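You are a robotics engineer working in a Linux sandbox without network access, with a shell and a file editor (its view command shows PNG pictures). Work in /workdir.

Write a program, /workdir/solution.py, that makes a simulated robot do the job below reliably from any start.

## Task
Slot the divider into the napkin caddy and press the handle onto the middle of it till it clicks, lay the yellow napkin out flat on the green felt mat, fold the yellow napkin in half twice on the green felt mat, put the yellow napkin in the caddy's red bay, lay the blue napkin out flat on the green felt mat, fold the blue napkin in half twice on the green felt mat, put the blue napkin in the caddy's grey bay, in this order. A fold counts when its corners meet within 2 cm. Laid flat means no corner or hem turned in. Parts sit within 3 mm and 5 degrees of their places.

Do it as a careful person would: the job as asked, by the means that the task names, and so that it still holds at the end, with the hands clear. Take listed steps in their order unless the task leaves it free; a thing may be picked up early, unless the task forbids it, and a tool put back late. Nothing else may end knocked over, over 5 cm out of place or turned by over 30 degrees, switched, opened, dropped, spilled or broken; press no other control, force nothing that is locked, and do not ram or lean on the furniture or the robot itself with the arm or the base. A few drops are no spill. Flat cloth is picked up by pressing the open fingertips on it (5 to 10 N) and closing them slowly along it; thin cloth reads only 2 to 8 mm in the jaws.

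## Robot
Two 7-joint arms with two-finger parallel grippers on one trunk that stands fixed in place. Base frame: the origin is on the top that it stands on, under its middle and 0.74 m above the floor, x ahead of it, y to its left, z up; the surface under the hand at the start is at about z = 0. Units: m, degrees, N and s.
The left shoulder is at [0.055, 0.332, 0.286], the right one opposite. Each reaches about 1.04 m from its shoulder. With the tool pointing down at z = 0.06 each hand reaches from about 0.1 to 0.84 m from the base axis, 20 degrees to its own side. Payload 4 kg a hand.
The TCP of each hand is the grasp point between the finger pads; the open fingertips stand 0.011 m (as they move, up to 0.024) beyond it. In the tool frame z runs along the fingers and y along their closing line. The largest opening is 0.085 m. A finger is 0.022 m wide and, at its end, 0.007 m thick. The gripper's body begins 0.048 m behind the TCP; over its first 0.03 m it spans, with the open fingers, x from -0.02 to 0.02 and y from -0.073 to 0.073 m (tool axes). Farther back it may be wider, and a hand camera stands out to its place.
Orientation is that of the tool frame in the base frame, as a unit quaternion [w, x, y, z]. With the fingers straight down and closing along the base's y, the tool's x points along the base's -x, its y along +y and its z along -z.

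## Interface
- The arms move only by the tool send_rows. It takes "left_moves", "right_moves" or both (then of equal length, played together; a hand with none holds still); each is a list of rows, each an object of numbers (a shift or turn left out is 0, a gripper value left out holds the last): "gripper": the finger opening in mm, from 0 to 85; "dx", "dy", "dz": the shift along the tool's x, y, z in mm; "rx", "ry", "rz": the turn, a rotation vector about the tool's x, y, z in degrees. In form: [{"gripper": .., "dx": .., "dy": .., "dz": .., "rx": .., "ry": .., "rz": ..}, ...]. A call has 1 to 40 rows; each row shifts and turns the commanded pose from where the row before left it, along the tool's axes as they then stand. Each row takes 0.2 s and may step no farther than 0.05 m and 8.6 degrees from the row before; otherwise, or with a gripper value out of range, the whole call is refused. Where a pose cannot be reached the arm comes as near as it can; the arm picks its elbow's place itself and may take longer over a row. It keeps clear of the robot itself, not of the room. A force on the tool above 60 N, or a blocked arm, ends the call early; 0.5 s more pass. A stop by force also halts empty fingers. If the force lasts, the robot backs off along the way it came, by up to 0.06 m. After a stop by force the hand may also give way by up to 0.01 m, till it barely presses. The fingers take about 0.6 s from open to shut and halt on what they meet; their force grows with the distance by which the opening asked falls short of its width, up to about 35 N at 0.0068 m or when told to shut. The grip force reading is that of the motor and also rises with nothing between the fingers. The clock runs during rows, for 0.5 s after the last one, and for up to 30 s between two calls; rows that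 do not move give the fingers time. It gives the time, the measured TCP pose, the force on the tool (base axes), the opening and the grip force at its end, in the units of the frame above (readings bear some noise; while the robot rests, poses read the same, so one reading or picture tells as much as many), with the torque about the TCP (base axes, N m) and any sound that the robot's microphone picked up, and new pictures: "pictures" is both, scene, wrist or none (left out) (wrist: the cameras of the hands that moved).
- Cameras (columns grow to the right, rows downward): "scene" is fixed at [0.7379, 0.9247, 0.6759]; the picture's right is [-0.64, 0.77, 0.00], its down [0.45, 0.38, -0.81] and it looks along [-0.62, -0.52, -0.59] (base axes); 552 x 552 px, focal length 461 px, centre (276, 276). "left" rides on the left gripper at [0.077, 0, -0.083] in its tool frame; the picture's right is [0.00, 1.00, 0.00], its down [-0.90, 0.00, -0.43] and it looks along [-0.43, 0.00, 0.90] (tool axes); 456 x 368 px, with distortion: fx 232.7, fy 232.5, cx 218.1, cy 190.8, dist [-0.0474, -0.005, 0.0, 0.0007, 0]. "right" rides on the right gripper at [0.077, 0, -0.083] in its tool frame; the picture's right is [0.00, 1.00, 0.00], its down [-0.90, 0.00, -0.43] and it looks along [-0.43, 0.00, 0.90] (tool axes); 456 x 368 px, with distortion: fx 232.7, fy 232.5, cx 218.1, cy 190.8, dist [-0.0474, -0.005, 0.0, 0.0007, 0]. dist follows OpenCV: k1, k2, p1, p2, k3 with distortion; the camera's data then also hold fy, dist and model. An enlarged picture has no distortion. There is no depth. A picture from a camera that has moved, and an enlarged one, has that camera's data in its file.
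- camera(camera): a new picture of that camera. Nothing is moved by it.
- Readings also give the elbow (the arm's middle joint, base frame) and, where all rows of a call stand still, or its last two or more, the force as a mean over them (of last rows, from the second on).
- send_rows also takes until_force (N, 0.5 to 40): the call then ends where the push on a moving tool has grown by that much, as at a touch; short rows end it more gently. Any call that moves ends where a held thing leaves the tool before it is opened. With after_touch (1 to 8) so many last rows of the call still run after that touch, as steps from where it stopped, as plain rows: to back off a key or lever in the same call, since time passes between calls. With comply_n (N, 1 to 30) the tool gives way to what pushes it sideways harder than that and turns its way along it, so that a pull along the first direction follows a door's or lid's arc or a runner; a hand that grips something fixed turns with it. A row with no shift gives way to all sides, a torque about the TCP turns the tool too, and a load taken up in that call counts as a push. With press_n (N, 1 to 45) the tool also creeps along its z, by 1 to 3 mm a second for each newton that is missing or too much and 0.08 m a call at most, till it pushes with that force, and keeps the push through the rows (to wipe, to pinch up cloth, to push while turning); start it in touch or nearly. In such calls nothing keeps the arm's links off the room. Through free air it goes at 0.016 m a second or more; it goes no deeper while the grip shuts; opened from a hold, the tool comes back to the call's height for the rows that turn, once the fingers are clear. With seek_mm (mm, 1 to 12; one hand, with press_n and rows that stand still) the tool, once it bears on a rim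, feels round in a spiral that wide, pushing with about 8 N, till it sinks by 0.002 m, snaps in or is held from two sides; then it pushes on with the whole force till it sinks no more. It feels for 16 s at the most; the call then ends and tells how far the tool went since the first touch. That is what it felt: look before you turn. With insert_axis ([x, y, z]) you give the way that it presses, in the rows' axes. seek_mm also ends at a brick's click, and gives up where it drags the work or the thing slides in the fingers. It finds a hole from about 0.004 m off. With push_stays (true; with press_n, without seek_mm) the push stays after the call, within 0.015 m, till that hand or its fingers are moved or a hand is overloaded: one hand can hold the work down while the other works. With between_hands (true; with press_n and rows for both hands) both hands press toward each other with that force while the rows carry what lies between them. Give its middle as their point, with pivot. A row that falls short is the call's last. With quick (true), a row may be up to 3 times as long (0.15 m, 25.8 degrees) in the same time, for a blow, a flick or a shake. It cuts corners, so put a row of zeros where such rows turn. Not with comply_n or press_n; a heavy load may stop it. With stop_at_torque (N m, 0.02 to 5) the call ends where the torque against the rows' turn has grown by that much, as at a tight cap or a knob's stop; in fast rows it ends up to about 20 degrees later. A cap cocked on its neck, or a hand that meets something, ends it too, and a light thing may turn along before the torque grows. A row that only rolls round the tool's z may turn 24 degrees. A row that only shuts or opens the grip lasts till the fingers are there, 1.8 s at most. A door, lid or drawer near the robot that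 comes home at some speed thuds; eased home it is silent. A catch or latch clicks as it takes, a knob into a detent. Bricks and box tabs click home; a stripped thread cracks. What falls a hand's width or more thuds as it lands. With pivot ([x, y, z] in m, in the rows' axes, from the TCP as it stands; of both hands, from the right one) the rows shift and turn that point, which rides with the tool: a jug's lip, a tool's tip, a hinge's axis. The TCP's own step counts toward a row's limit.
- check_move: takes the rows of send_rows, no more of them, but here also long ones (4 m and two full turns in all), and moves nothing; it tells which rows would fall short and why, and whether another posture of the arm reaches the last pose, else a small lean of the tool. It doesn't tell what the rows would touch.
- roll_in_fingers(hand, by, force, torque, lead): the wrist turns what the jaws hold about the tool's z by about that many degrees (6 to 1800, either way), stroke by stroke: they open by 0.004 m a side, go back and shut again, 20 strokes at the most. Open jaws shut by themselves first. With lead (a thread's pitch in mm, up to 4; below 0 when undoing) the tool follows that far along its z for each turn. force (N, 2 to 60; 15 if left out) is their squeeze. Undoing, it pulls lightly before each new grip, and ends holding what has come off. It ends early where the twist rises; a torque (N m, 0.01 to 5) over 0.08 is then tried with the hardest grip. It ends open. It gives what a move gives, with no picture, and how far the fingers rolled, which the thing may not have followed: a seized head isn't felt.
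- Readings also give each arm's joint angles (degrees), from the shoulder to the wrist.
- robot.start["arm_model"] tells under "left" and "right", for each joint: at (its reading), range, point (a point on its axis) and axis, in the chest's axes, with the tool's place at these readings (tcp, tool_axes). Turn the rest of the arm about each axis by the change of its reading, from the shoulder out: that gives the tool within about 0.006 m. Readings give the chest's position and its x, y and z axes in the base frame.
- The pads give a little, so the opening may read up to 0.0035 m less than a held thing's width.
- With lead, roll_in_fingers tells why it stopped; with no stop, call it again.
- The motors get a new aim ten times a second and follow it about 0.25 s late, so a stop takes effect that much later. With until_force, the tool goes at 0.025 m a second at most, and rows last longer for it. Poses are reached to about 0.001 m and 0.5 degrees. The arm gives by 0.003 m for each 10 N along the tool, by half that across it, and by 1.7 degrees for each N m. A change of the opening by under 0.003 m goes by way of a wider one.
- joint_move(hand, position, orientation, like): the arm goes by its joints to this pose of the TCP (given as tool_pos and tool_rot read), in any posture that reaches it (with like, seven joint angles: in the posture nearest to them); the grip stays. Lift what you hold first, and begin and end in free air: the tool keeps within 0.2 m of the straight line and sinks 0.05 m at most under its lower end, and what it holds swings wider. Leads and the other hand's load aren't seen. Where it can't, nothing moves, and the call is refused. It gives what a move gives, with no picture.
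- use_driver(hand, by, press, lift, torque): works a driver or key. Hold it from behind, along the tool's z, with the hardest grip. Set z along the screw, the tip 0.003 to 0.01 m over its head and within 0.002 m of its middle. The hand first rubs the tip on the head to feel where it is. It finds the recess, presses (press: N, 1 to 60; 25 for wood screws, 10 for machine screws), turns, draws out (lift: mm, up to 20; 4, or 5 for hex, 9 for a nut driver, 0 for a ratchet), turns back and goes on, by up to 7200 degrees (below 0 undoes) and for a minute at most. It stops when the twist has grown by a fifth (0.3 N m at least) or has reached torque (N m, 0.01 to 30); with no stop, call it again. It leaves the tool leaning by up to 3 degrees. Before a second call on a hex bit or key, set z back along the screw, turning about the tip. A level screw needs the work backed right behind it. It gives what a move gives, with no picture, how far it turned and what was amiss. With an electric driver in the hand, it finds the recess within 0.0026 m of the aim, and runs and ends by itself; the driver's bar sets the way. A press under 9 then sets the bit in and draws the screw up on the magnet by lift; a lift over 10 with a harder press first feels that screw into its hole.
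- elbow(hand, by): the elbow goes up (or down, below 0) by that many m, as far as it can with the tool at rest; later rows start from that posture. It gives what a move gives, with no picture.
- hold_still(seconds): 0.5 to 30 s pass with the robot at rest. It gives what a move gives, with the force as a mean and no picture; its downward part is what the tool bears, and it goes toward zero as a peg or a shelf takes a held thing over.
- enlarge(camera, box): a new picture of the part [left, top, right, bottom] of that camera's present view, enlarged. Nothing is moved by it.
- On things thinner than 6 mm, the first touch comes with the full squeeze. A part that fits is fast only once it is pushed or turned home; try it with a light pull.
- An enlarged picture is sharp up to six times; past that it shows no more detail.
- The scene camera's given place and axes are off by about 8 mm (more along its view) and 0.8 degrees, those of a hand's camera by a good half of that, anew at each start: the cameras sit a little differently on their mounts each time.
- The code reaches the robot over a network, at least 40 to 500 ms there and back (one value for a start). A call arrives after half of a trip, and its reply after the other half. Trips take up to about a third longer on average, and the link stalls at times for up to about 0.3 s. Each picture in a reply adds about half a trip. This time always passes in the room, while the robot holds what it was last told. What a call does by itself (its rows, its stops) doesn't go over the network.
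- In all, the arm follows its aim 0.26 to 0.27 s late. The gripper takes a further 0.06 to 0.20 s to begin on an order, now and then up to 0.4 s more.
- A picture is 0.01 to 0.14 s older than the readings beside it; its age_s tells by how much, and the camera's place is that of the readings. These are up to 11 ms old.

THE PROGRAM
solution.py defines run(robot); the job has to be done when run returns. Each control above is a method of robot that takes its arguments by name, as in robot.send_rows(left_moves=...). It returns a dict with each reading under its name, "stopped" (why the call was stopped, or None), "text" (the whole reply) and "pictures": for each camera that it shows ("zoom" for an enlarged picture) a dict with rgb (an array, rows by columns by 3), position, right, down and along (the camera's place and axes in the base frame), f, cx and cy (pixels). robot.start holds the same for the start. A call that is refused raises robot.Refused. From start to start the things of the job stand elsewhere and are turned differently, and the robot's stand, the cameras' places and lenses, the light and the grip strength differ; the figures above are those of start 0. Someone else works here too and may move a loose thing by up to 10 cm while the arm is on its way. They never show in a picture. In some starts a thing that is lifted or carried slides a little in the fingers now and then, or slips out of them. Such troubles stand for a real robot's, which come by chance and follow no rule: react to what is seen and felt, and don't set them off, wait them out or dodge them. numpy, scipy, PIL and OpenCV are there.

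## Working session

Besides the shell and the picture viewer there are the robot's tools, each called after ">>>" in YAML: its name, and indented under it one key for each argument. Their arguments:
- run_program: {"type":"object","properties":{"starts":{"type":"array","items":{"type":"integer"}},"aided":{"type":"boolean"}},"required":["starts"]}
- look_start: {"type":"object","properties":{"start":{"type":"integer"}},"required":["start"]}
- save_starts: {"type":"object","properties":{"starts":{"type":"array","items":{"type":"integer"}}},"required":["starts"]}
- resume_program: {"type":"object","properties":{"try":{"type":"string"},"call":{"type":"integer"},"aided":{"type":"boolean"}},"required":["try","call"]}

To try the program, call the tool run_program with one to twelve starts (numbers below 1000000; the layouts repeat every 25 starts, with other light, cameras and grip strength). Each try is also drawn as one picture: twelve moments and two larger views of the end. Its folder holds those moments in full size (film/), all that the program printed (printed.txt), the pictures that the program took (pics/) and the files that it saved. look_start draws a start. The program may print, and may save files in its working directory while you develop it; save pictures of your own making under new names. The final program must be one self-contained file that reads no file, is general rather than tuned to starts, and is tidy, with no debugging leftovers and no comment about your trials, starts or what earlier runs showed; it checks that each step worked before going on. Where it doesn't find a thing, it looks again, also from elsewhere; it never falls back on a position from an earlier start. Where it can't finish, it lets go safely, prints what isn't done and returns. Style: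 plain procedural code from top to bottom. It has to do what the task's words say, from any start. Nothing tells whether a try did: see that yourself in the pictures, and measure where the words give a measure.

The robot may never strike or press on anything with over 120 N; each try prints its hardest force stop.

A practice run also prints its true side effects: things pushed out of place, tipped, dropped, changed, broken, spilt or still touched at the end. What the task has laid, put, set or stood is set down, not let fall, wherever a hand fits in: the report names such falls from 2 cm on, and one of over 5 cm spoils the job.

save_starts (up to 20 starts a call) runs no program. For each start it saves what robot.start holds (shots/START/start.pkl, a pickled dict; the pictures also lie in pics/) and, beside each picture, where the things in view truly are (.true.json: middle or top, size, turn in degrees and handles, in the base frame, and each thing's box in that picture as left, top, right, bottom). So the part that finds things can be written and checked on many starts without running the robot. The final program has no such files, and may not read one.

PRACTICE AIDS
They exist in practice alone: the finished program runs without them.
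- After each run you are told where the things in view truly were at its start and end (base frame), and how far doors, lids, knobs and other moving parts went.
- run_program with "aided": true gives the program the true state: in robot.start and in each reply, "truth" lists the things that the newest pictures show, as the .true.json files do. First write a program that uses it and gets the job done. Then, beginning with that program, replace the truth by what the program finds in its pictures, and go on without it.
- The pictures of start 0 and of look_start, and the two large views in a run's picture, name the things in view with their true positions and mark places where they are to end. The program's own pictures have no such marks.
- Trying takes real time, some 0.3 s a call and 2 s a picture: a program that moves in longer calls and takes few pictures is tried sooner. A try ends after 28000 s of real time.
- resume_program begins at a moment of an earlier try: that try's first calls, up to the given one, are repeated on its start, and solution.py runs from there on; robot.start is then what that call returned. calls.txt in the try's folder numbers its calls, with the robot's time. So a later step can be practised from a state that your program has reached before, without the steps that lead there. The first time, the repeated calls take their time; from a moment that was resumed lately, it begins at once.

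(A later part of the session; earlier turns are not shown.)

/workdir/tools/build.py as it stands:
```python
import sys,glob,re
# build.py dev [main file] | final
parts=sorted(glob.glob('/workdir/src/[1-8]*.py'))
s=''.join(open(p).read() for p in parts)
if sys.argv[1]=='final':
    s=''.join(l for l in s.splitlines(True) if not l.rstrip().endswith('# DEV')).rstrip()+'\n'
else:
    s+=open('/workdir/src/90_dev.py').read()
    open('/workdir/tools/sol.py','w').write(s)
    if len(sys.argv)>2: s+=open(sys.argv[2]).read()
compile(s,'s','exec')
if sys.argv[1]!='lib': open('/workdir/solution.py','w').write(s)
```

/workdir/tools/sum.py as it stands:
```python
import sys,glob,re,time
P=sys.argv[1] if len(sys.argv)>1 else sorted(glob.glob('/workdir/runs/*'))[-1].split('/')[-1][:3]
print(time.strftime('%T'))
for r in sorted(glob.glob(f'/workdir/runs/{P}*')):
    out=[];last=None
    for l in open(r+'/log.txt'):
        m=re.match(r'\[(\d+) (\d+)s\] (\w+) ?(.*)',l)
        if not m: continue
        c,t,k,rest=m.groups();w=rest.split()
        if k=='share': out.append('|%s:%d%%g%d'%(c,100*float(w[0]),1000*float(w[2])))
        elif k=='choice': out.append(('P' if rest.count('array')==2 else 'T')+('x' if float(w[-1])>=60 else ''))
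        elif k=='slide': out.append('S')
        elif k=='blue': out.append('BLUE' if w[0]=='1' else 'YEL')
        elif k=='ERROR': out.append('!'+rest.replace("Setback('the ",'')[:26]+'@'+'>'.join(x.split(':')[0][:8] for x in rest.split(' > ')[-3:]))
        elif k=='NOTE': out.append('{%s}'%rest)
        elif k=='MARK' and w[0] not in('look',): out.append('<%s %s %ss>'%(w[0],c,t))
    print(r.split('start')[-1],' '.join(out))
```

>>> run_program:
  starts: [986,987,988,989,990,991,992,993,994,995,1000,1001]
  aided: true

```text
start 986: the program ran to its end; ended at 489 s after 176 calls; force stops 0; side effects: none; picture: runs/093_start986/film.png
truly, at the start (base frame, m): napkin caddy middle [0.173, 0.718, 0.02], turned 89.0 degrees; caddy divider middle [0.088, 0.719, 0.044], turned 89.0 degrees; caddy handle middle [0.263, 0.717, 0.017], turned 99.0 degrees; yellow napkin middle [0.334, 0.181, 0.016], its own corners [[0.375, 0.086, 0.001], [0.403, 0.187, 0.001], [0.222, 0.253, 0.007], [0.315, 0.1, 0.001]], 32% lying open; green felt mat top [0.2, 0.425, 0.003], turned 90.0 degrees; caddy's red bay top [0.264, 0.717, 0.006], turned 89.0 degrees; blue napkin middle [0.049, 0.144, 0.017], its own corners [[0.051, 0.111, 0.003], [-0.05, 0.148, 0.029], [0.002, 0.274, 0.001], [0.162, 0.17, 0.001]], 39% lying open; caddy's grey bay top [0.082, 0.719, 0.006], turned 89.0 degrees; teal sock middle [0.22, -0.06, 0.004], its own corners (two of the hem, then the upper outer ends) [[0.363, -0.092, 0.005], [0.226, 0.006, 0.005], [0.069, -0.072, 0.006], [0.097, -0.122, 0.007]], the middle of its top edge [0.249, -0.064, 0.001], 100% lying open; teal sock middle [0.22, -0.165, 0.004], its own corners (two of the hem, then the upper outer ends) [[0.363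, -0.197, 0.005], [0.226, -0.099, 0.005], [0.069, -0.177, 0.006], [0.097, -0.227, 0.007]], the middle of its top edge [0.249, -0.169, 0.001], 100% lying open
truly, at the end (base frame, m): napkin caddy middle [0.173, 0.718, 0.02], turned 89.0 degrees; caddy divider middle [0.088, 0.719, 0.044], turned 89.0 degrees; caddy handle middle [0.083, 0.719, 0.058], turned 99.0 degrees; yellow napkin middle [0.319, 0.32, 0.015], its own corners [[0.434, 0.296, -0.009], [0.299, 0.364, 0.005], [0.235, 0.274, 0.0], [0.336, 0.2, 0.001]], 45% lying open; green felt mat top [0.2, 0.425, 0.003], turned 90.0 degrees; caddy's red bay top [0.264, 0.717, 0.006], turned 89.0 degrees; blue napkin middle [0.049, 0.144, 0.017], its own corners [[0.051, 0.111, 0.003], [-0.05, 0.148, 0.029], [0.002, 0.274, 0.001], [0.162, 0.17, 0.001]], 39% lying open; caddy's grey bay top [0.082, 0.719, 0.006], turned 89.0 degrees; teal sock middle [0.22, -0.06, 0.004], its own corners (two of the hem, then the upper outer ends) [[0.363, -0.092, 0.005], [0.226, 0.006, 0.005], [0.069, -0.072, 0.006], [0.097, -0.122, 0.007]], the middle of its top edge [0.249, -0.064, 0.001], 100% lying open; teal sock middle [0.22, -0.165, 0.004], its own corners (two of the hem, then the upper outer ends) [[0.363, -0.197, 0.005], [0.226, -0.099, 0.005], [0.069, -0.177, 0.006], [0.097, -0.227, 0.007]], the middle of its top edge [0.249, -0.169, 0.001], 100% lying open
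Setback: stopped in row 6 (left hand): the held thing left the tool; the commanded pose is now the measured one
Setback while letting go: the left hand fell short of its aim
Setback: stopped in row 17 (left hand): the held thing left the tool; the commanded pose is now the measured one
Setback: stopped in row 13 (left hand): the held thing left the tool; the commanded pose is now the measured one
Setback: stopped in row 10 (right hand): the arm was blocked; the commanded pose is now the measured one
Setback: stopped in row 6 (left hand): the held thing left the tool; the commanded pose is now the measured one
Setback: stopped in row 12 (left hand): the held thing left the tool; the commanded pose is now the measured one
Setback: stopped in row 11 (right hand): the arm was blocked; the commanded pose is now the measured one
Setback: stopped in row 8 (left hand): the held thing left the tool; the commanded pose is now the measured one
Setback: stopped in row 7 (left hand): the held thing left the tool; the commanded pose is now the measured one
Setback: stopped in row 14 (left hand): the held thing left the tool; the commanded pose is now the measured one

start 987: the program ran to its end; ended at 484 s after 194 calls; force stops 0; side effects: none; picture: runs/093_start987/film.png
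truly, at the start (base frame, m): napkin caddy middle [0.124, 0.73, 0.02], turned -82.0 degrees; caddy divider middle [0.208, 0.742, 0.044], turned -82.0 degrees; caddy handle middle [0.034, 0.718, 0.017], turned -72.0 degrees; yellow napkin middle [0.323, 0.159, 0.018], its own corners [[0.341, 0.05, 0.006], [0.364, 0.141, 0.001], [0.237, 0.251, 0.004], [0.269, 0.116, 0.001]], 27% lying open; green felt mat top [0.2, 0.425, 0.003], turned 90.0 degrees; caddy's red bay top [0.034, 0.718, 0.006], turned -82.0 degrees; blue napkin middle [0.039, 0.126, 0.015], its own corners [[0.047, 0.109, 0.004], [-0.054, 0.132, 0.023], [-0.053, 0.214, 0.001], [0.138, 0.17, 0.001]], 37% lying open; caddy's grey bay top [0.213, 0.743, 0.006], turned -82.0 degrees; teal sock middle [0.22, -0.06, 0.004], its own corners (two of the hem, then the upper outer ends) [[0.363, -0.092, 0.005], [0.226, 0.006, 0.005], [0.069, -0.072, 0.006], [0.097, -0.122, 0.007]], the middle of its top edge [0.249, -0.064, 0.001], 100% lying open; teal sock middle [0.22, -0.165, 0.004], its own corners (two of the hem, then the upper outer ends) [[0.363, -0.197, 0.005], [0.226, -0.099, 0.005], [0.069, -0.177, 0.006], [0.097, -0.227, 0.007]], the middle of its top edge [0.249, -0.169, 0.001], 100% lying open
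truly, at the end (base frame, m): napkin caddy middle [0.124, 0.73, 0.02], turned -82.0 degrees; caddy divider middle [0.208, 0.742, 0.044], turned -82.0 degrees; caddy handle middle [0.213, 0.742, 0.058], turned -72.0 degrees; yellow napkin middle [0.195, 0.375, 0.012], its own corners [[0.134, 0.541, 0.004], [0.225, 0.412, 0.005], [0.249, 0.197, 0.007], [0.175, 0.295, 0.005]], 38% lying open; green felt mat top [0.2, 0.425, 0.003], turned 90.0 degrees; caddy's red bay top [0.034, 0.718, 0.006], turned -82.0 degrees; blue napkin middle [0.039, 0.126, 0.015], its own corners [[0.047, 0.109, 0.004], [-0.054, 0.132, 0.023], [-0.053, 0.214, 0.001], [0.138, 0.17, 0.001]], 37% lying open; caddy's grey bay top [0.213, 0.743, 0.006], turned -82.0 degrees; teal sock middle [0.22, -0.06, 0.004], its own corners (two of the hem, then the upper outer ends) [[0.363, -0.092, 0.005], [0.226, 0.006, 0.005], [0.069, -0.072, 0.006], [0.097, -0.122, 0.007]], the middle of its top edge [0.249, -0.064, 0.001], 100% lying open; teal sock middle [0.22, -0.165, 0.004], its own corners (two of the hem, then the upper outer ends) [[0.363, -0.197, 0.005], [0.226, -0.099, 0.005], [0.069, -0.177, 0.006], [0.097, -0.227, 0.007]], the middle of its top edge [0.249, -0.169, 0.001], 100% lying open

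start 988: the program ran to its end; ended at 355 s after 147 calls; force stops 0; side effects: none; picture: runs/093_start988/film.png
truly, at the start (base frame, m): napkin caddy middle [0.215, 0.676, 0.02], turned 89.0 degrees; caddy divider middle [0.13, 0.677, 0.044], turned 89.0 degrees; caddy handle middle [0.305, 0.675, 0.017], turned 99.0 degrees; yellow napkin middle [0.362, 0.095, 0.017], its own corners [[0.347, 0.001, 0.003], [0.403, 0.069, 0.001], [0.3, 0.187, 0.005], [0.307, 0.047, 0.001]], 28% lying open; green felt mat top [0.25, 0.375, 0.003], turned 90.0 degrees; caddy's red bay top [0.305, 0.675, 0.006], turned 89.0 degrees; blue napkin middle [0.129, 0.114, 0.015], its own corners [[0.131, 0.057, 0.001], [0.037, 0.125, 0.001], [0.091, 0.262, 0.004], [0.218, 0.125, 0.001]], 41% lying open; caddy's grey bay top [0.124, 0.677, 0.006], turned 89.0 degrees; teal sock middle [0.27, -0.11, 0.004], its own corners (two of the hem, then the upper outer ends) [[0.413, -0.142, 0.005], [0.276, -0.044, 0.005], [0.119, -0.122, 0.006], [0.147, -0.172, 0.007]], the middle of its top edge [0.299, -0.114, 0.001], 100% lying open; teal sock middle [0.27, -0.215, 0.004], its own corners (two of the hem, then the upper outer ends) [[0.413, -0.247, 0.005], [0.276, -0.149, 0.005], [0.119, -0.227, 0.006], [0.147, -0.277, 0.007]], the middle of its top edge [0.299, -0.219, 0.001], 100% lying open
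truly, at the end (base frame, m): napkin caddy middle [0.215, 0.676, 0.02], turned 89.0 degrees; caddy divider middle [0.13, 0.677, 0.044], turned 89.0 degrees; caddy handle middle [0.124, 0.678, 0.058], turned 99.0 degrees; yellow napkin middle [0.306, 0.673, 0.011], its own corners [[0.257, 0.746, 0.007], [0.256, 0.744, 0.008], [0.245, 0.745, 0.01], [0.239, 0.734, 0.01]], 26% lying open; green felt mat top [0.25, 0.375, 0.003], turned 90.0 degrees; caddy's red bay top [0.305, 0.675, 0.006], turned 89.0 degrees; blue napkin middle [0.129, 0.115, 0.015], its own corners [[0.131, 0.057, 0.001], [0.037, 0.125, 0.001], [0.092, 0.263, 0.004], [0.218, 0.125, 0.001]], 41% lying open; caddy's grey bay top [0.124, 0.677, 0.006], turned 89.0 degrees; teal sock middle [0.27, -0.11, 0.004], its own corners (two of the hem, then the upper outer ends) [[0.413, -0.142, 0.005], [0.276, -0.044, 0.005], [0.119, -0.122, 0.006], [0.147, -0.172, 0.007]], the middle of its top edge [0.299, -0.114, 0.001], 100% lying open

start 989: the program ran to its end; ended at 378 s after 162 calls; force stops 0; side effects: none; picture: runs/093_start989/film.png
truly, at the start (base frame, m): napkin caddy middle [0.24, 0.678, 0.02], turned 88.0 degrees; caddy divider middle [0.155, 0.682, 0.044], turned 88.0 degrees; caddy handle middle [0.33, 0.674, 0.017], turned 98.0 degrees; yellow napkin middle [0.382, 0.142, 0.016], its own corners [[0.432, 0.046, 0.001], [0.454, 0.121, 0.001], [0.273, 0.188, 0.015], [0.352, 0.093, 0.001]], 33% lying open; green felt mat top [0.25, 0.375, 0.003], turned 90.0 degrees; caddy's red bay top [0.33, 0.674, 0.006], turned 88.0 degrees; blue napkin middle [0.139, 0.054, 0.017], its own corners [[0.152, 0.021, 0.001], [0.065, 0.094, 0.012], [0.071, 0.16,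 0.001], [0.255, 0.074, 0.001]], 38% lying open; caddy's grey bay top [0.149, 0.682, 0.006], turned 88.0 degrees; teal sock middle [0.27, -0.11, 0.004], its own corners (two of the hem, then the upper outer ends) [[0.413, -0.142, 0.005], [0.276, -0.044, 0.005], [0.119, -0.122, 0.006], [0.147, -0.172, 0.007]], the middle of its top edge [0.299, -0.114, 0.001], 100% lying open; teal sock middle [0.27, -0.215, 0.004], its own corners (two of the hem, then the upper outer ends) [[0.413, -0.247, 0.005], [0.276, -0.149, 0.005], [0.119, -0.227, 0.006], [0.147, -0.277, 0.007]], the middle of its top edge [0.299, -0.219, 0.001], 100% lying open
truly, at the end (base frame, m): napkin caddy middle [0.24, 0.678, 0.02], turned 88.0 degrees; caddy divider middle [0.155, 0.682, 0.044], turned 88.0 degrees; caddy handle middle [0.151, 0.682, 0.058], turned 98.0 degrees; yellow napkin middle [0.333, 0.677, 0.009], its own corners [[0.27, 0.734, 0.032], [0.27, 0.743, 0.021], [0.274, 0.742, 0.02], [0.286, 0.732, 0.006]], 26% lying open; green felt mat top [0.25, 0.375, 0.003], turned 90.0 degrees; caddy's red bay top [0.33, 0.674, 0.006], turned 88.0 degrees; blue napkin middle [0.139, 0.054, 0.017], its own corners [[0.152, 0.021, 0.001], [0.065, 0.094, 0.012], [0.071, 0.16, 0.001], [0.255, 0.074, 0.001]], 38% lying open; caddy's grey bay top [0.149, 0.682, 0.006], turned 88.0 degrees; teal sock middle [0.27, -0.11, 0.004], its own corners (two of the hem, then the upper outer ends) [[0.413, -0.142, 0.005], [0.276, -0.044, 0.005], [0.119, -0.122, 0.006], [0.147, -0.172, 0.007]], the middle of its top edge [0.299, -0.114, 0.001], 100% lying open; teal sock middle [0.27, -0.215, 0.004], its own corners (two of the hem, then the upper outer ends) [[0.413, -0.247, 0.005], [0.276, -0.149, 0.005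], [0.119, -0.227, 0.006], [0.147, -0.277, 0.007]], the middle of its top edge [0.299, -0.219, 0.001], 100% lying open

start 990: the program ran to its end; ended at 502 s after 185 calls; force stops 0; side effects: none; picture: runs/093_start990/film.png
truly, at the start (base frame, m): napkin caddy middle [0.231, 0.672, 0.02], turned 90.0 degrees; caddy divider middle [0.146, 0.672, 0.044], turned 90.0 degrees; caddy handle middle [0.321, 0.672, 0.017], turned 100.0 degrees; yellow napkin middle [0.356, 0.083, 0.016], its own corners [[0.363, -0.022, 0.001], [0.411, 0.061, 0.001], [0.266, 0.169, 0.006], [0.32, 0.014, 0.001]], 32% lying open; green felt mat top [0.25, 0.375, 0.003], turned 90.0 degrees; caddy's red bay top [0.322, 0.672, 0.006], turned 90.0 degrees; blue napkin middle [0.126, 0.089, 0.017], its own corners [[0.127, 0.08, 0.002], [0.053, 0.146, 0.001], [0.076, 0.19, 0.001], [0.228, 0.107, 0.001]], 32% lying open; caddy's grey bay top [0.14, 0.672, 0.006], turned 90.0 degrees; teal sock middle [0.27, -0.11, 0.004], its own corners (two of the hem, then the upper outer ends) [[0.413, -0.142, 0.005], [0.276, -0.044, 0.005], [0.119, -0.122, 0.006], [0.147, -0.172, 0.007]], the middle of its top edge [0.299, -0.114, 0.001], 100% lying open; teal sock middle [0.27, -0.215, 0.004], its own corners (two of the hem, then the upper outer ends) [[0.413, -0.247, 0.005], [0.276, -0.149, 0.005], [0.119, -0.227, 0.006], [0.147, -0.277, 0.007]], the middle of its top edge [0.299, -0.219, 0.001], 100% lying open
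truly, at the end (base frame, m): napkin caddy middle [0.231, 0.672, 0.02], turned 90.0 degrees; caddy divider middle [0.146, 0.672, 0.044], turned 90.0 degrees; caddy handle middle [0.142, 0.674, 0.058], turned 100.0 degrees; yellow napkin middle [0.313, 0.425, 0.015], its own corners [[0.288, 0.299, 0.004], [0.327, 0.53, 0.007], [0.321, 0.365, 0.011], [0.333, 0.531, 0.019]], 28% lying open; green felt mat top [0.25, 0.375, 0.003], turned 90.0 degrees; caddy's red bay top [0.322, 0.672, 0.006], turned 90.0 degrees; blue napkin middle [0.126, 0.089, 0.017], its own corners [[0.127, 0.08, 0.002], [0.053, 0.146, 0.001], [0.076, 0.19, 0.001], [0.228, 0.107, 0.001]], 32% lying open; teal sock middle [0.27, -0.11, 0.004], its own corners (two of the hem, then the upper outer ends) [[0.413, -0.142, 0.005], [0.276, -0.044, 0.005], [0.119, -0.122, 0.006], [0.147, -0.172, 0.007]], the middle of its top edge [0.299, -0.114, 0.001], 100% lying open; teal sock middle [0.27, -0.215, 0.004], its own corners (two of the hem, then the upper outer ends) [[0.413, -0.247, 0.005], [0.276, -0.149, 0.005], [0.119, -0.227, 0.006], [0.147, -0.277, 0.007]], the middle of its top edge [0.299, -0.219, 0.001], 100% lying open
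Setback: the left hand has no cloth

start 991: the program ran to its end; ended at 410 s after 168 calls; force stops 0; side effects: none; picture: runs/093_start991/film.png
truly, at the start (base frame, m): napkin caddy middle [0.214, 0.732, 0.02], turned 92.0 degrees; caddy divider middle [0.129, 0.728, 0.044], turned 92.0 degrees; caddy handle middle [0.304, 0.735, 0.017], turned 102.0 degrees; yellow napkin middle [0.355, 0.188, 0.02], its own corners [[0.348, 0.092, 0.001], [0.389, 0.167, 0.001], [0.298, 0.295, 0.006], [0.302, 0.163, 0.001]], 28% lying open; green felt mat top [0.2, 0.425, 0.003], turned 90.0 degrees; caddy's red bay top [0.304, 0.735, 0.006], turned 92.0 degrees; blue napkin middle [0.05, 0.134, 0.016], its own corners [[0.041, 0.103, 0.006], [-0.016, 0.195, 0.001], [0.003, 0.248, 0.001], [0.139, 0.153, 0.001]], 36% lying open; caddy's grey bay top [0.123, 0.728, 0.006], turned 92.0 degrees; teal sock middle [0.22, -0.06, 0.004], its own corners (two of the hem, then the upper outer ends) [[0.363, -0.092, 0.005], [0.226, 0.006, 0.005], [0.069, -0.072, 0.006], [0.097, -0.122, 0.007]], the middle of its top edge [0.249, -0.064, 0.001], 100% lying open; teal sock middle [0.22, -0.165, 0.004], its own corners (two of the hem, then the upper outer ends) [[0.363, -0.197, 0.005], [0.226, -0.099, 0.005], [0.069, -0.177, 0.006], [0.097, -0.227, 0.007]], the middle of its top edge [0.249, -0.169, 0.001], 100% lying open
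truly, at the end (base frame, m): napkin caddy middle [0.214, 0.732, 0.02], turned 92.0 degrees; caddy divider middle [0.129, 0.728, 0.044], turned 92.0 degrees; caddy handle middle [0.122, 0.727, 0.058], turned 102.0 degrees; yellow napkin middle [0.302, 0.735, 0.009], its own corners [[0.241, 0.803, 0.007], [0.235, 0.798, 0.012], [0.236, 0.79, 0.012], [0.237, 0.799, 0.007]], 26% lying open; green felt mat top [0.2, 0.425, 0.003], turned 90.0 degrees; caddy's red bay top [0.304, 0.735, 0.006], turned 92.0 degrees; blue napkin middle [0.05, 0.134, 0.016], its own corners [[0.041, 0.103, 0.006], [-0.016, 0.195, 0.001], [0.003, 0.248, 0.001], [0.139, 0.153, 0.001]], 36% lying open; caddy's grey bay top [0.123, 0.728, 0.006], turned 92.0 degrees; teal sock middle [0.22, -0.06, 0.004], its own corners (two of the hem, then the upper outer ends) [[0.363, -0.092, 0.005], [0.226, 0.006, 0.005], [0.069, -0.072, 0.006], [0.097, -0.122, 0.007]], the middle of its top edge [0.249, -0.064, 0.001], 100% lying open; teal sock middle [0.22, -0.165, 0.004], its own corners (two of the hem, then the upper outer ends) [[0.363, -0.197, 0.005], [0.226, -0.099, 0.005], [0.069, -0.177, 0.006], [0.097, -0.227, 0.007]], the middle of its top edge [0.249, -0.169, 0.001], 100% lying open

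start 992: the program ran to its end; ended at 424 s after 171 calls; force stops 0; side effects: none; picture: runs/093_start992/film.png
truly, at the start (base frame, m): napkin caddy middle [0.259, 0.669, 0.02], turned 92.0 degrees; caddy divider middle [0.174, 0.666, 0.044], turned 92.0 degrees; caddy handle middle [0.349, 0.672, 0.017], turned 102.0 degrees; yellow napkin middle [0.403, 0.111, 0.018], its own corners [[0.413, 0.015, 0.001], [0.472, 0.099, 0.001], [0.304, 0.193, 0.005], [0.344, 0.067, 0.004]], 27% lying open; green felt mat top [0.25, 0.375, 0.003], turned 90.0 degrees; caddy's red bay top [0.35, 0.672, 0.006], turned 92.0 degrees; blue napkin middle [0.121, 0.068, 0.016], its own corners [[0.118, 0.039, 0.001], [0.037, 0.103, 0.014], [0.082, 0.188, 0.001], [0.235, 0.071, 0.001]], 37% lying open; caddy's grey bay top [0.169, 0.666, 0.006], turned 92.0 degrees; teal sock middle [0.27, -0.11, 0.004], its own corners (two of the hem, then the upper outer ends) [[0.413, -0.142, 0.005], [0.276, -0.044, 0.005], [0.119, -0.122, 0.006], [0.147, -0.172, 0.007]], the middle of its top edge [0.299, -0.114, 0.001], 100% lying open; teal sock middle [0.27, -0.215, 0.004], its own corners (two of the hem, then the upper outer ends) [[0.413, -0.247, 0.005], [0.276, -0.149, 0.005], [0.119, -0.227, 0.006], [0.147, -0.277, 0.007]], the middle of its top edge [0.299, -0.219, 0.001], 100% lying open
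truly, at the end (base frame, m): napkin caddy middle [0.259, 0.669, 0.02], turned 92.0 degrees; caddy divider middle [0.175, 0.666, 0.044], turned 92.0 degrees; caddy handle middle [0.168, 0.664, 0.058], turned 102.0 degrees; yellow napkin middle [0.353, 0.673, 0.01], its own corners [[0.286, 0.735, 0.007], [0.286, 0.736, 0.008], [0.292, 0.735, 0.013], [0.282, 0.728, 0.007]], 27% lying open; green felt mat top [0.25, 0.375, 0.003], turned 90.0 degrees; caddy's red bay top [0.35, 0.672, 0.006], turned 92.0 degrees; blue napkin middle [0.121, 0.068, 0.016], its own corners [[0.118, 0.039, 0.001], [0.037, 0.103, 0.014], [0.082, 0.188, 0.001], [0.235, 0.071, 0.001]], 37% lying open; caddy's grey bay top [0.169, 0.666, 0.006], turned 92.0 degrees; teal sock middle [0.27, -0.11, 0.004], its own corners (two of the hem, then the upper outer ends) [[0.413, -0.142, 0.005], [0.276, -0.044, 0.005], [0.119, -0.122, 0.006], [0.147, -0.172, 0.007]], the middle of its top edge [0.299, -0.114, 0.001], 100% lying open; teal sock middle [0.27, -0.215, 0.004], its own corners (two of the hem, then the upper outer ends) [[0.413, -0.247, 0.005], [0.276, -0.149, 0.005], [0.119, -0.227, 0.006], [0.147, -0.277, 0.007]], the middle of its top edge [0.299, -0.219, 0.001], 100% lying open

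start 993: the program ran to its end; ended at 474 s after 171 calls; force stops 0; side effects: none; picture: runs/093_start993/film.png
truly, at the start (base frame, m): napkin caddy middle [0.218, 0.711, 0.02], turned 90.0 degrees; caddy divider middle [0.133, 0.711, 0.044], turned 90.0 degrees; caddy handle middle [0.308, 0.711, 0.017], turned 100.0 degrees; yellow napkin middle [0.39, 0.143, 0.016], its own corners [[0.397, 0.05, 0.001], [0.466, 0.134, 0.001], [0.295, 0.218, 0.003], [0.326, 0.094, 0.001]], 32% lying open; green felt mat top [0.25, 0.425, 0.003], turned 90.0 degrees; caddy's red bay top [0.309, 0.711, 0.006], turned 90.0 degrees; blue napkin middle [0.151, 0.125, 0.019], its own corners [[0.159, 0.061, 0.001], [0.057, 0.135, 0.002], [0.085, 0.235, 0.006], [0.233, 0.148, 0.001]], 33% lying open; caddy's grey bay top [0.128, 0.711, 0.006], turned 90.0 degrees; teal sock middle [0.27, -0.06, 0.004], its own corners (two of the hem, then the upper outer ends) [[0.413, -0.092, 0.005], [0.276, 0.006, 0.005], [0.119, -0.072, 0.006], [0.147, -0.122, 0.007]], the middle of its top edge [0.299, -0.064, 0.001], 100% lying open; teal sock middle [0.27, -0.165, 0.004], its own corners (two of the hem, then the upper outer ends) [[0.413, -0.197, 0.005], [0.276, -0.099, 0.005], [0.119, -0.177, 0.006], [0.147, -0.227, 0.007]], the middle of its top edge [0.299, -0.169, 0.001], 100% lying open
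truly, at the end (base frame, m): napkin caddy middle [0.218, 0.711, 0.02], turned 90.0 degrees; caddy divider middle [0.133, 0.711, 0.044], turned 90.0 degrees; caddy handle middle [0.128, 0.711, 0.058], turned 100.0 degrees; yellow napkin middle [0.31, 0.711, 0.012], its own corners [[0.267, 0.78, 0.007], [0.236, 0.765, 0.016], [0.247, 0.785, 0.009], [0.25, 0.78, 0.007]], 26% lying open; green felt mat top [0.25, 0.425, 0.003], turned 90.0 degrees; caddy's red bay top [0.309, 0.711, 0.006], turned 90.0 degrees; blue napkin middle [0.152, 0.126, 0.018], its own corners [[0.159, 0.061, 0.001], [0.057, 0.135, 0.002], [0.085, 0.235, 0.006], [0.233, 0.151, 0.001]], 34% lying open; caddy's grey bay top [0.128, 0.711, 0.006], turned 90.0 degrees; teal sock middle [0.27, -0.06, 0.004], its own corners (two of the hem, then the upper outer ends) [[0.413, -0.092, 0.005], [0.276, 0.006, 0.005], [0.119, -0.072, 0.006], [0.147, -0.122, 0.007]], the middle of its top edge [0.299, -0.064, 0.001], 100% lying open; teal sock middle [0.27, -0.165, 0.004], its own corners (two of the hem, then the upper outer ends) [[0.413, -0.197, 0.005], [0.276, -0.099, 0.005], [0.119, -0.177, 0.006], [0.147, -0.227, 0.007]], the middle of its top edge [0.299, -0.169, 0.001], 100% lying open

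start 994: the program ran to its end; ended at 497 s after 186 calls; force stops 0; side effects: none; picture: runs/093_start994/film.png
truly, at the start (base frame, m): napkin caddy middle [0.18, 0.725, 0.02], turned 94.0 degrees; caddy divider middle [0.095, 0.72, 0.044], turned 94.0 degrees; caddy handle middle [0.27, 0.731, 0.017], turned 104.0 degrees; yellow napkin middle [0.334, 0.145, 0.018], its own corners [[0.347, 0.042, 0.001], [0.384, 0.124, 0.001], [0.259, 0.236, 0.004], [0.288, 0.112, 0.001]], 32% lying open; green felt mat top [0.2, 0.425, 0.003], turned 90.0 degrees; caddy's red bay top [0.27, 0.731, 0.006], turned 94.0 degrees; blue napkin middle [0.054, 0.13, 0.017], its own corners [[0.047, 0.086, 0.004], [-0.024, 0.167, 0.014], [-0.01, 0.245, 0.001], [0.138, 0.134, 0.002]], 36% lying open; caddy's grey bay top [0.089, 0.719, 0.006], turned 94.0 degrees; teal sock middle [0.22, -0.06, 0.004], its own corners (two of the hem, then the upper outer ends) [[0.363, -0.092, 0.005], [0.226, 0.006, 0.005], [0.069, -0.072, 0.006], [0.097, -0.122, 0.007]], the middle of its top edge [0.249, -0.064, 0.001], 100% lying open; teal sock middle [0.22, -0.165, 0.004], its own corners (two of the hem, then the upper outer ends) [[0.363, -0.197, 0.005], [0.226, -0.099, 0.005], [0.069, -0.177, 0.006], [0.097, -0.227, 0.007]], the middle of its top edge [0.249, -0.169, 0.001], 100% lying open
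truly, at the end (base frame, m): napkin caddy middle [0.18, 0.725, 0.02], turned 94.0 degrees; caddy divider middle [0.095, 0.72, 0.044], turned 94.0 degrees; caddy handle middle [0.091, 0.718, 0.058], turned 104.0 degrees; yellow napkin middle [0.293, 0.435, 0.014], its own corners [[0.302, 0.36, 0.004], [0.236, 0.343, 0.004], [0.294, 0.572, 0.033], [0.277, 0.384, 0.017]], 26% lying open; green felt mat top [0.2, 0.425, 0.003], turned 90.0 degrees; caddy's red bay top [0.27, 0.731, 0.006], turned 94.0 degrees; blue napkin middle [0.054, 0.13, 0.017], its own corners [[0.047, 0.086, 0.004], [-0.024, 0.167, 0.014], [-0.01, 0.245, 0.001], [0.138, 0.134, 0.002]], 36% lying open; teal sock middle [0.22, -0.06, 0.004], its own corners (two of the hem, then the upper outer ends) [[0.363, -0.092, 0.005], [0.226, 0.006, 0.005], [0.069, -0.072, 0.006], [0.097, -0.122, 0.007]], the middle of its top edge [0.249, -0.064, 0.001], 100% lying open; teal sock middle [0.22, -0.165, 0.004], its own corners (two of the hem, then the upper outer ends) [[0.363, -0.197, 0.005], [0.226, -0.099, 0.005], [0.069, -0.177, 0.006], [0.097, -0.227, 0.007]], the middle of its top edge [0.249, -0.169, 0.001], 100% lying open

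start 995: the program ran to its end; ended at 407 s after 162 calls; force stops 0; side effects: none; picture: runs/093_start995/film.png
truly, at the start (base frame, m): napkin caddy middle [0.25, 0.679, 0.02], turned 93.0 degrees; caddy divider middle [0.165, 0.675, 0.044], turned 93.0 degrees; caddy handle middle [0.34, 0.683, 0.017], turned 103.0 degrees; yellow napkin middle [0.385, 0.081, 0.018], its own corners [[0.376, -0.02, 0.001], [0.412, 0.059, 0.002], [0.328, 0.189, 0.006], [0.335, 0.058, 0.001]], 28% lying open; green felt mat top [0.25, 0.375, 0.003], turned 90.0 degrees; caddy's red bay top [0.341, 0.683, 0.006], turned 93.0 degrees; blue napkin middle [0.122, 0.086, 0.015], its own corners [[0.109, 0.03, 0.001], [0.031, 0.125, 0.001], [0.068, 0.18, 0.003], [0.192, 0.112, 0.001]], 38% lying open; caddy's grey bay top [0.16, 0.675, 0.006], turned 93.0 degrees; teal sock middle [0.27, -0.11, 0.004], its own corners (two of the hem, then the upper outer ends) [[0.413, -0.142, 0.005], [0.276, -0.044, 0.005], [0.119, -0.122, 0.006], [0.147, -0.172, 0.007]], the middle of its top edge [0.299, -0.114, 0.001], 100% lying open; teal sock middle [0.27, -0.215, 0.004], its own corners (two of the hem, then the upper outer ends) [[0.413, -0.247, 0.005], [0.276, -0.149, 0.005], [0.119, -0.227, 0.006], [0.147, -0.277, 0.007]], the middle of its top edge [0.299, -0.219, 0.001], 100% lying open
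truly, at the end (base frame, m): napkin caddy middle [0.25, 0.679, 0.02], turned 93.0 degrees; caddy divider middle [0.165, 0.675, 0.044], turned 93.0 degrees; caddy handle middle [0.16, 0.676, 0.058], turned 103.0 degrees; yellow napkin middle [0.344, 0.682, 0.009], its own corners [[0.277, 0.748, 0.007], [0.274, 0.741, 0.007], [0.279, 0.737, 0.019], [0.28, 0.744, 0.009]], 27% lying open; green felt mat top [0.25, 0.375, 0.003], turned 90.0 degrees; caddy's red bay top [0.341, 0.683, 0.006], turned 93.0 degrees; blue napkin middle [0.122, 0.086, 0.015], its own corners [[0.109, 0.03, 0.001], [0.031, 0.125, 0.001], [0.068, 0.18, 0.003], [0.192, 0.112, 0.001]], 38% lying open; caddy's grey bay top [0.16, 0.675, 0.006], turned 93.0 degrees; teal sock middle [0.27, -0.11, 0.004], its own corners (two of the hem, then the upper outer ends) [[0.413, -0.142, 0.005], [0.276, -0.044, 0.005], [0.119, -0.122, 0.006], [0.147, -0.172, 0.007]], the middle of its top edge [0.299, -0.114, 0.001], 100% lying open; teal sock middle [0.27, -0.215, 0.004], its own corners (two of the hem, then the upper outer ends) [[0.413, -0.247, 0.005], [0.276, -0.149, 0.005], [0.119, -0.227, 0.006], [0.147, -0.277, 0.007]], the middle of its top edge [0.299, -0.219, 0.001], 100% lying open

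start 1000: the program ran to its end; ended at 555 s after 203 calls; force stops 0; side effects: none; picture: runs/093_start1000/film.png
truly, at the start (base frame, m): napkin caddy middle [0.174, 0.669, 0.02], turned -87.0 degrees; caddy divider middle [0.259, 0.673, 0.044], turned -87.0 degrees; caddy handle middle [0.084, 0.664, 0.017], turned -77.0 degrees; yellow napkin middle [0.369, 0.111, 0.013], its own corners [[0.335, 0.021, 0.001], [0.419, 0.082, 0.001], [0.322, 0.215, 0.004], [0.301, 0.093, 0.001]], 34% lying open; green felt mat top [0.25, 0.375, 0.003], turned 90.0 degrees; caddy's red bay top [0.084, 0.664, 0.006], turned -87.0 degrees; blue napkin middle [0.113, 0.09, 0.017], its own corners [[0.11, 0.062, 0.001], [0.029, 0.131, 0.016], [0.061, 0.197, 0.007], [0.239, 0.081, 0.001]], 37% lying open; caddy's grey bay top [0.265, 0.674, 0.006], turned -87.0 degrees; teal sock middle [0.27, -0.11, 0.004], its own corners (two of the hem, then the upper outer ends) [[0.413, -0.142, 0.005], [0.276, -0.044, 0.005], [0.119, -0.122, 0.006], [0.147, -0.172, 0.007]], the middle of its top edge [0.299, -0.114, 0.001], 100% lying open; teal sock middle [0.27, -0.215, 0.004], its own corners (two of the hem, then the upper outer ends) [[0.413, -0.247, 0.005], [0.276, -0.149, 0.005], [0.119, -0.227, 0.006], [0.147, -0.277, 0.007]], the middle of its top edge [0.299, -0.219, 0.001], 100% lying open
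truly, at the end (base frame, m): napkin caddy middle [0.174, 0.669, 0.02], turned -87.0 degrees; caddy divider middle [0.259, 0.673, 0.044], turned -87.0 degrees; caddy handle middle [0.265, 0.671, 0.058], turned -77.0 degrees; yellow napkin middle [0.081, 0.656, 0.011], its own corners [[0.154, 0.603, 0.008], [0.153, 0.601, 0.01], [0.159, 0.606, 0.013], [0.149, 0.602, 0.007]], 26% lying open; green felt mat top [0.25, 0.375, 0.003], turned 90.0 degrees; caddy's red bay top [0.084, 0.664, 0.006], turned -87.0 degrees; blue napkin middle [0.113, 0.09, 0.017], its own corners [[0.11, 0.062, 0.001], [0.029, 0.131, 0.016], [0.061, 0.197, 0.007], [0.239, 0.081, 0.001]], 37% lying open; caddy's grey bay top [0.265, 0.674, 0.006], turned -87.0 degrees; teal sock middle [0.27, -0.11, 0.004], its own corners (two of the hem, then the upper outer ends) [[0.413, -0.142, 0.005], [0.276, -0.044, 0.005], [0.119, -0.122, 0.006], [0.147, -0.172, 0.007]], the middle of its top edge [0.299, -0.114, 0.001], 100% lying open; teal sock middle [0.27, -0.215, 0.004], its own corners (two of the hem, then the upper outer ends) [[0.413, -0.247, 0.005], [0.276, -0.149, 0.005], [0.119, -0.227, 0.006], [0.147, -0.277, 0.007]], the middle of its top edge [0.299, -0.219, 0.001], 100% lying open

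start 1001: the program ran to its end; ended at 408 s after 151 calls; force stops 0; side effects: none; picture: runs/093_start1001/film.png
truly, at the start (base frame, m): napkin caddy middle [0.131, 0.664, 0.02], turned -84.0 degrees; caddy divider middle [0.215, 0.674, 0.044], turned -84.0 degrees; caddy handle middle [0.041, 0.655, 0.017], turned -74.0 degrees; yellow napkin middle [0.398, 0.154, 0.018], its own corners [[0.379, 0.054, 0.001], [0.441, 0.123, 0.001], [0.346, 0.256, 0.007], [0.353, 0.126, 0.001]], 31% lying open; green felt mat top [0.25, 0.375, 0.003], turned 90.0 degrees; caddy's red bay top [0.041, 0.654, 0.006], turned -84.0 degrees; blue napkin middle [0.13, 0.07, 0.017], its own corners [[0.137, 0.017, 0.001], [0.049, 0.093, 0.01], [0.035, 0.152, 0.002], [0.24, 0.125, 0.001]], 39% lying open; caddy's grey bay top [0.221, 0.674, 0.006], turned -84.0 degrees; teal sock middle [0.27, -0.11, 0.004], its own corners (two of the hem, then the upper outer ends) [[0.413, -0.142, 0.005], [0.276, -0.044, 0.005], [0.119, -0.122, 0.006], [0.147, -0.172, 0.007]], the middle of its top edge [0.299, -0.114, 0.001], 100% lying open; teal sock middle [0.27, -0.215, 0.004], its own corners (two of the hem, then the upper outer ends) [[0.413, -0.247, 0.005], [0.276, -0.149, 0.005], [0.119, -0.227, 0.006], [0.147, -0.277, 0.007]], the middle of its top edge [0.299, -0.219, 0.001], 100% lying open
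truly, at the end (base frame, m): napkin caddy middle [0.131, 0.664, 0.02], turned -84.0 degrees; caddy divider middle [0.215, 0.674, 0.044], turned -84.0 degrees; caddy handle middle [0.22, 0.675, 0.058], turned -74.0 degrees; yellow napkin middle [0.042, 0.655, 0.011], its own corners [[0.107, 0.591, 0.007], [0.112, 0.609, 0.007], [0.123, 0.606, 0.013], [0.117, 0.601, 0.008]], 27% lying open; green felt mat top [0.25, 0.375, 0.003], turned 90.0 degrees; caddy's red bay top [0.04, 0.655, 0.006], turned -84.0 degrees; blue napkin middle [0.13, 0.07, 0.017], its own corners [[0.137, 0.017, 0.001], [0.049, 0.093, 0.01], [0.035, 0.152, 0.002], [0.24, 0.125, 0.001]], 39% lying open; caddy's grey bay top [0.221, 0.674, 0.006], turned -84.0 degrees; teal sock middle [0.27, -0.11, 0.004], its own corners (two of the hem, then the upper outer ends) [[0.413, -0.142, 0.005], [0.276, -0.044, 0.005], [0.119, -0.122, 0.006], [0.147, -0.172, 0.007]], the middle of its top edge [0.299, -0.114, 0.001], 100% lying open; teal sock middle [0.27, -0.215, 0.004], its own corners (two of the hem, then the upper outer ends) [[0.413, -0.247, 0.005], [0.276, -0.149, 0.005], [0.119, -0.227, 0.006], [0.147, -0.277, 0.007]], the middle of its top edge [0.299, -0.219, 0.001], 100% lying open
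```

```bash
cd /workdir && python3 tools/sum.py 093 | sed 's/|[0-9]*:/|/g; s/!TimeoutError.*//; s/{W [^}]*}//g; s/{ov [^}]*}//g; s/{end [^}]*}//g; s/{depth [^}]*}//g'; python3 tools/build.py lib; python3 tools/f5.py 093
```

```text
06:14:55
1000 |30%g150 T |23%g217 T |33%g193 P |44%g159 T |34%g148 P |55%g137 P |85%g38 S |96%g11 S |95%g12 S |95%g11 S |96%g8 {F1@152 3 13} {rect 271 129 g4}    {F2@167 13} {rect 139 134 g5 b11}    {PU 23 ov 18 30 28 20}   {H 20 0.0027} <hang 189 529s> {L 20} {BAY 12} {rect 134 133 g3 b3} 
1001 |28%g201 T |43%g134 P |52%g142 P |56%g147 P |93%g17 S |98%g7 {F1@102 6 10} {rect 273 131 g5}    {F2@116 13} {rect 139 137 g4 b7}    {PU 19 ov 26 10 25 24}   {H 20 0.0035} <hang 137 382s> {L 20} {BAY 22} {rect 137 136 g7 b6} 
986 |29%g202 P !Setback('stopped in row 6 @spread_b>move>play !left hand fell short of it@Setback(>clear_ha>play |17%g232 T !Setback('stopped in row 17@trail>move>play |30%g101 T !Setback('stopped in row 13@trail>move>play |26%g216 P !Setback('stopped in row 10@spread_b>move>play |25%g219 T !Setback('stopped in row 6 @trail>move>play |34%g161 T !Setback('stopped in row 12@trail>move>play |25%g156 Px Px Px Px Px Px Px P !Setback('stopped in row 11@spread_b>move>play |21%g229 T !Setback('stopped in row 8 @trail>move>play |25%g194 T |34%g155 P |34%g185 T !Setback('stopped in row 7 @trail>move>play |38%g161 T !Setback('stopped in row 14@trail>move>play 
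987 |24%g212 T |32%g209 P |68%g101 P |77%g57 S |96%g11 S |97%g8 S |97%g7 S |98%g7 {F1@114 9 12} {rect 274 133 g3}    {F2@128 11} {rect 140 135 g3 b5}    {PU 13 ov 22 15 27 21}   {H 24 0.0031} <hang 149 364s> {L 26} {BAY 21} {rect 131 131 g16 b4} {F2@170 175} {rect 207 124 g27 b34} {rect 207 124 g27} |33%g158 T |47%g178 P 
988 |26%g184 T {again 0.0004} |39%g202 P |60%g104 P |94%g14 S |97%g5 {F1@97 13 21} {rect 271 134 g5}    {F2@112 18} {rect 138 139 g4 b9}    {PU 18 ov 25 23 31 25}   {H 14 0.0027} <hang 133 333s> {L 13} {BAY 21} {rect 136 138 g5 b9} 
989 |30%g134 T |33%g135 P |82%g58 S |95%g16 S |97%g17 S |95%g9 S |96%g7 S |97%g7 {F1@112 9 26} {rect 273 131 g3}    {F2@127 16} {rect 140 136 g4 b15}    {PU 20 ov 27 21 20 13}   {H 32 0.0034} <hang 148 358s> {L 33} {BAY 30} {rect 136 136 g3 b12} 
990 |29%g152 T |48%g148 P |74%g104 P |91%g20 S |99%g6 {F1@89 5 9} {rect 272 134 g5}    {F2@104 6} {rect 137 138 g2 b9}    {PU 19 ov -15 -16 -8 2}   !left hand has no cloth') a@stow>lift_fro>check_ho {BAY 19} {F2@133 19} {rect 104 137 g8 b8} {rect 104 137 g8} |19%g227 T |44%g137 T |39%g124 P |42%g172 T {again 0.0007} 
991 |26%g213 T |46%g123 P |50%g121 P |83%g25 S |94%g13 S |95%g12 S |93%g16 S |96%g7 {F1@116 3 5} {rect 268 132 g5}    {F2@131 11} {rect 140 133 g6 b5}    {PU 11 ov 30 31 27 27}   {H 8 0.0031} <hang 154 384s> {L 10} {BAY 14} {rect 135 133 g4 b5} 
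992 |24%g216 T |33%g209 P |49%g155 P |77%g48 S |97%g15 S |96%g17 S |94%g17 S |94%g18 S |97%g8 {F1@123 2 12} {rect 270 129 g11}    {F2@138 14} {rect 136 138 g4 b8}   {PU 13 ov 20 22 29 20}   {H 14 0.0027} <hang 157 403s> {L 14} {BAY 13} {rect 134 139 g4 b10} 
993 |28%g123 T |39%g171 P |49%g134 T |48%g111 P {again 0.001} |43%g145 P |89%g25 S |97%g6 {F1@120 18 28} {rect 280 132 g12}    {F2@135 32} {rect 139 138 g7 b11}    {PU 30 ov 27 21 37 25}   {H 26 0.0033} <hang 157 444s> {L 25} {BAY 35} {rect 136 136 g7 b11} 
994 |29%g178 T |35%g205 P |61%g100 P |85%g39 S |95%g13 S |98%g7 {F1@100 12 20} {rect 275 138 g7}    {F2@114 24} {rect 140 139 g6 b10}    {PU 25 ov 21 17 31 14}   {H 29 0.0034} <hang 136 354s> {L 28} {BAY 27} {rect 137 136 g9 b12} {F2@156 232} {rect 173 223 g52 b8} {rect 173 223 g52} |48%g146 P {again 0.0004} |39%g134 T 
995 |25%g188 T |33%g206 P |52%g127 P |91%g22 S |98%g13 S |97%g9 S |95%g11 S |97%g7 {F1@114 12 14} {rect 266 131 g9}    {F2@129 15} {rect 140 134 g4 b10}   {PU 17 ov 22 15 17 19}   {H 24 0.003} <hang 148 384s> {L 22} {BAY 16} {rect 137 134 g2 b7} 
991y e s-4.1 z 4  3  4  4|F1 L  -3,  2 R   3,  2|F2 11 -10,  4, 9  -4,  4, 9  -4,  3, 4|BAY 14 -13,  5,12  -5,  6,12  -4,  4, 7
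1001y e s-4.0 z 8  4  4  4|F1 L  10,  2 R   6,  2|F2 13  -3,  9, 9  -3,  3, 6 -12,  6, 4|BAY 22  15,-16,13  10,-10, 8  18, -5, 7
988y o s-3.2 z 4  4  4  4|F1 L  -6,  5 R -13,-14|F2 18  -6, 12, 6   4,  8, 5   5, -3, 4|BAY 21 -10, 17,10   1, 11,10   2, -1, 7
993y o s-2.3 z 4  4  6  4|F1 L -16,  5 R  -9,-27|F2 32  -9,  7, 8  10,  1,12   9,-20, 4|BAY 35 -15, 14,16   5,  3, 9   0,-17, 7
990y o s-2.0 z 4  4  4  4|F1 L   0,  8 R  -5, -2|F2  6   0,  2, 7   3, -4, 8   2, -1, 4|BAY 19  -4,-19, 1  -1, -8, 4  -1, -1, 1
1000y e s-1.5 z 7  4  4  4|F1 L  -1, 11 R   1,  3|F2 13  -7,  5,12   0, -5, 9   4, -1, 8|BAY 12   3, -5,13  -2,  1,10  -1,  5, 7
995y e s-1.3 z 9 15  4 16|F1 L  10,  2 R   6, -4|F2 15 -10, -6,14  -4, -5, 5  -6,  2, 4|BAY 16 -11, -2,19  -4, -3, 9  -7,  3, 7
987y e s-0.7 z10  4  4  4|F1 L  10,  7 R   9, -1|F2 11  -2,  1,12  -2, -8, 6 -10, -2, 4|BAY 21   9,-12,10   5, -3, 7  21, -4, 7
989y e s 0.4 z 9 21  7 10|F1 L  17,  9 R   5,  1|F2 16  -7,  3,19   1, -2, 6  -5,  0, 4|BAY 30  -8,  4,32   1,  4,21 -10,-12, 6
992y o s 1.4 z 4  4  4  4|F1 L  -8,  9 R   1,  2|F2 14  -4,  2, 4   4, -8,10  -1,  0, 4|BAY 13  -8,  4, 7  -1, -6,13  -1,  0, 7
994y o s 3.8 z 4  4  6  4|F1 L  -8, 18 R -12,  1|F2 24  -1, 10, 4  15, -8, 5   9,  3, 4|BAY 27 -12, 13, 7   9, -4, 8   4,  6, 7
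```

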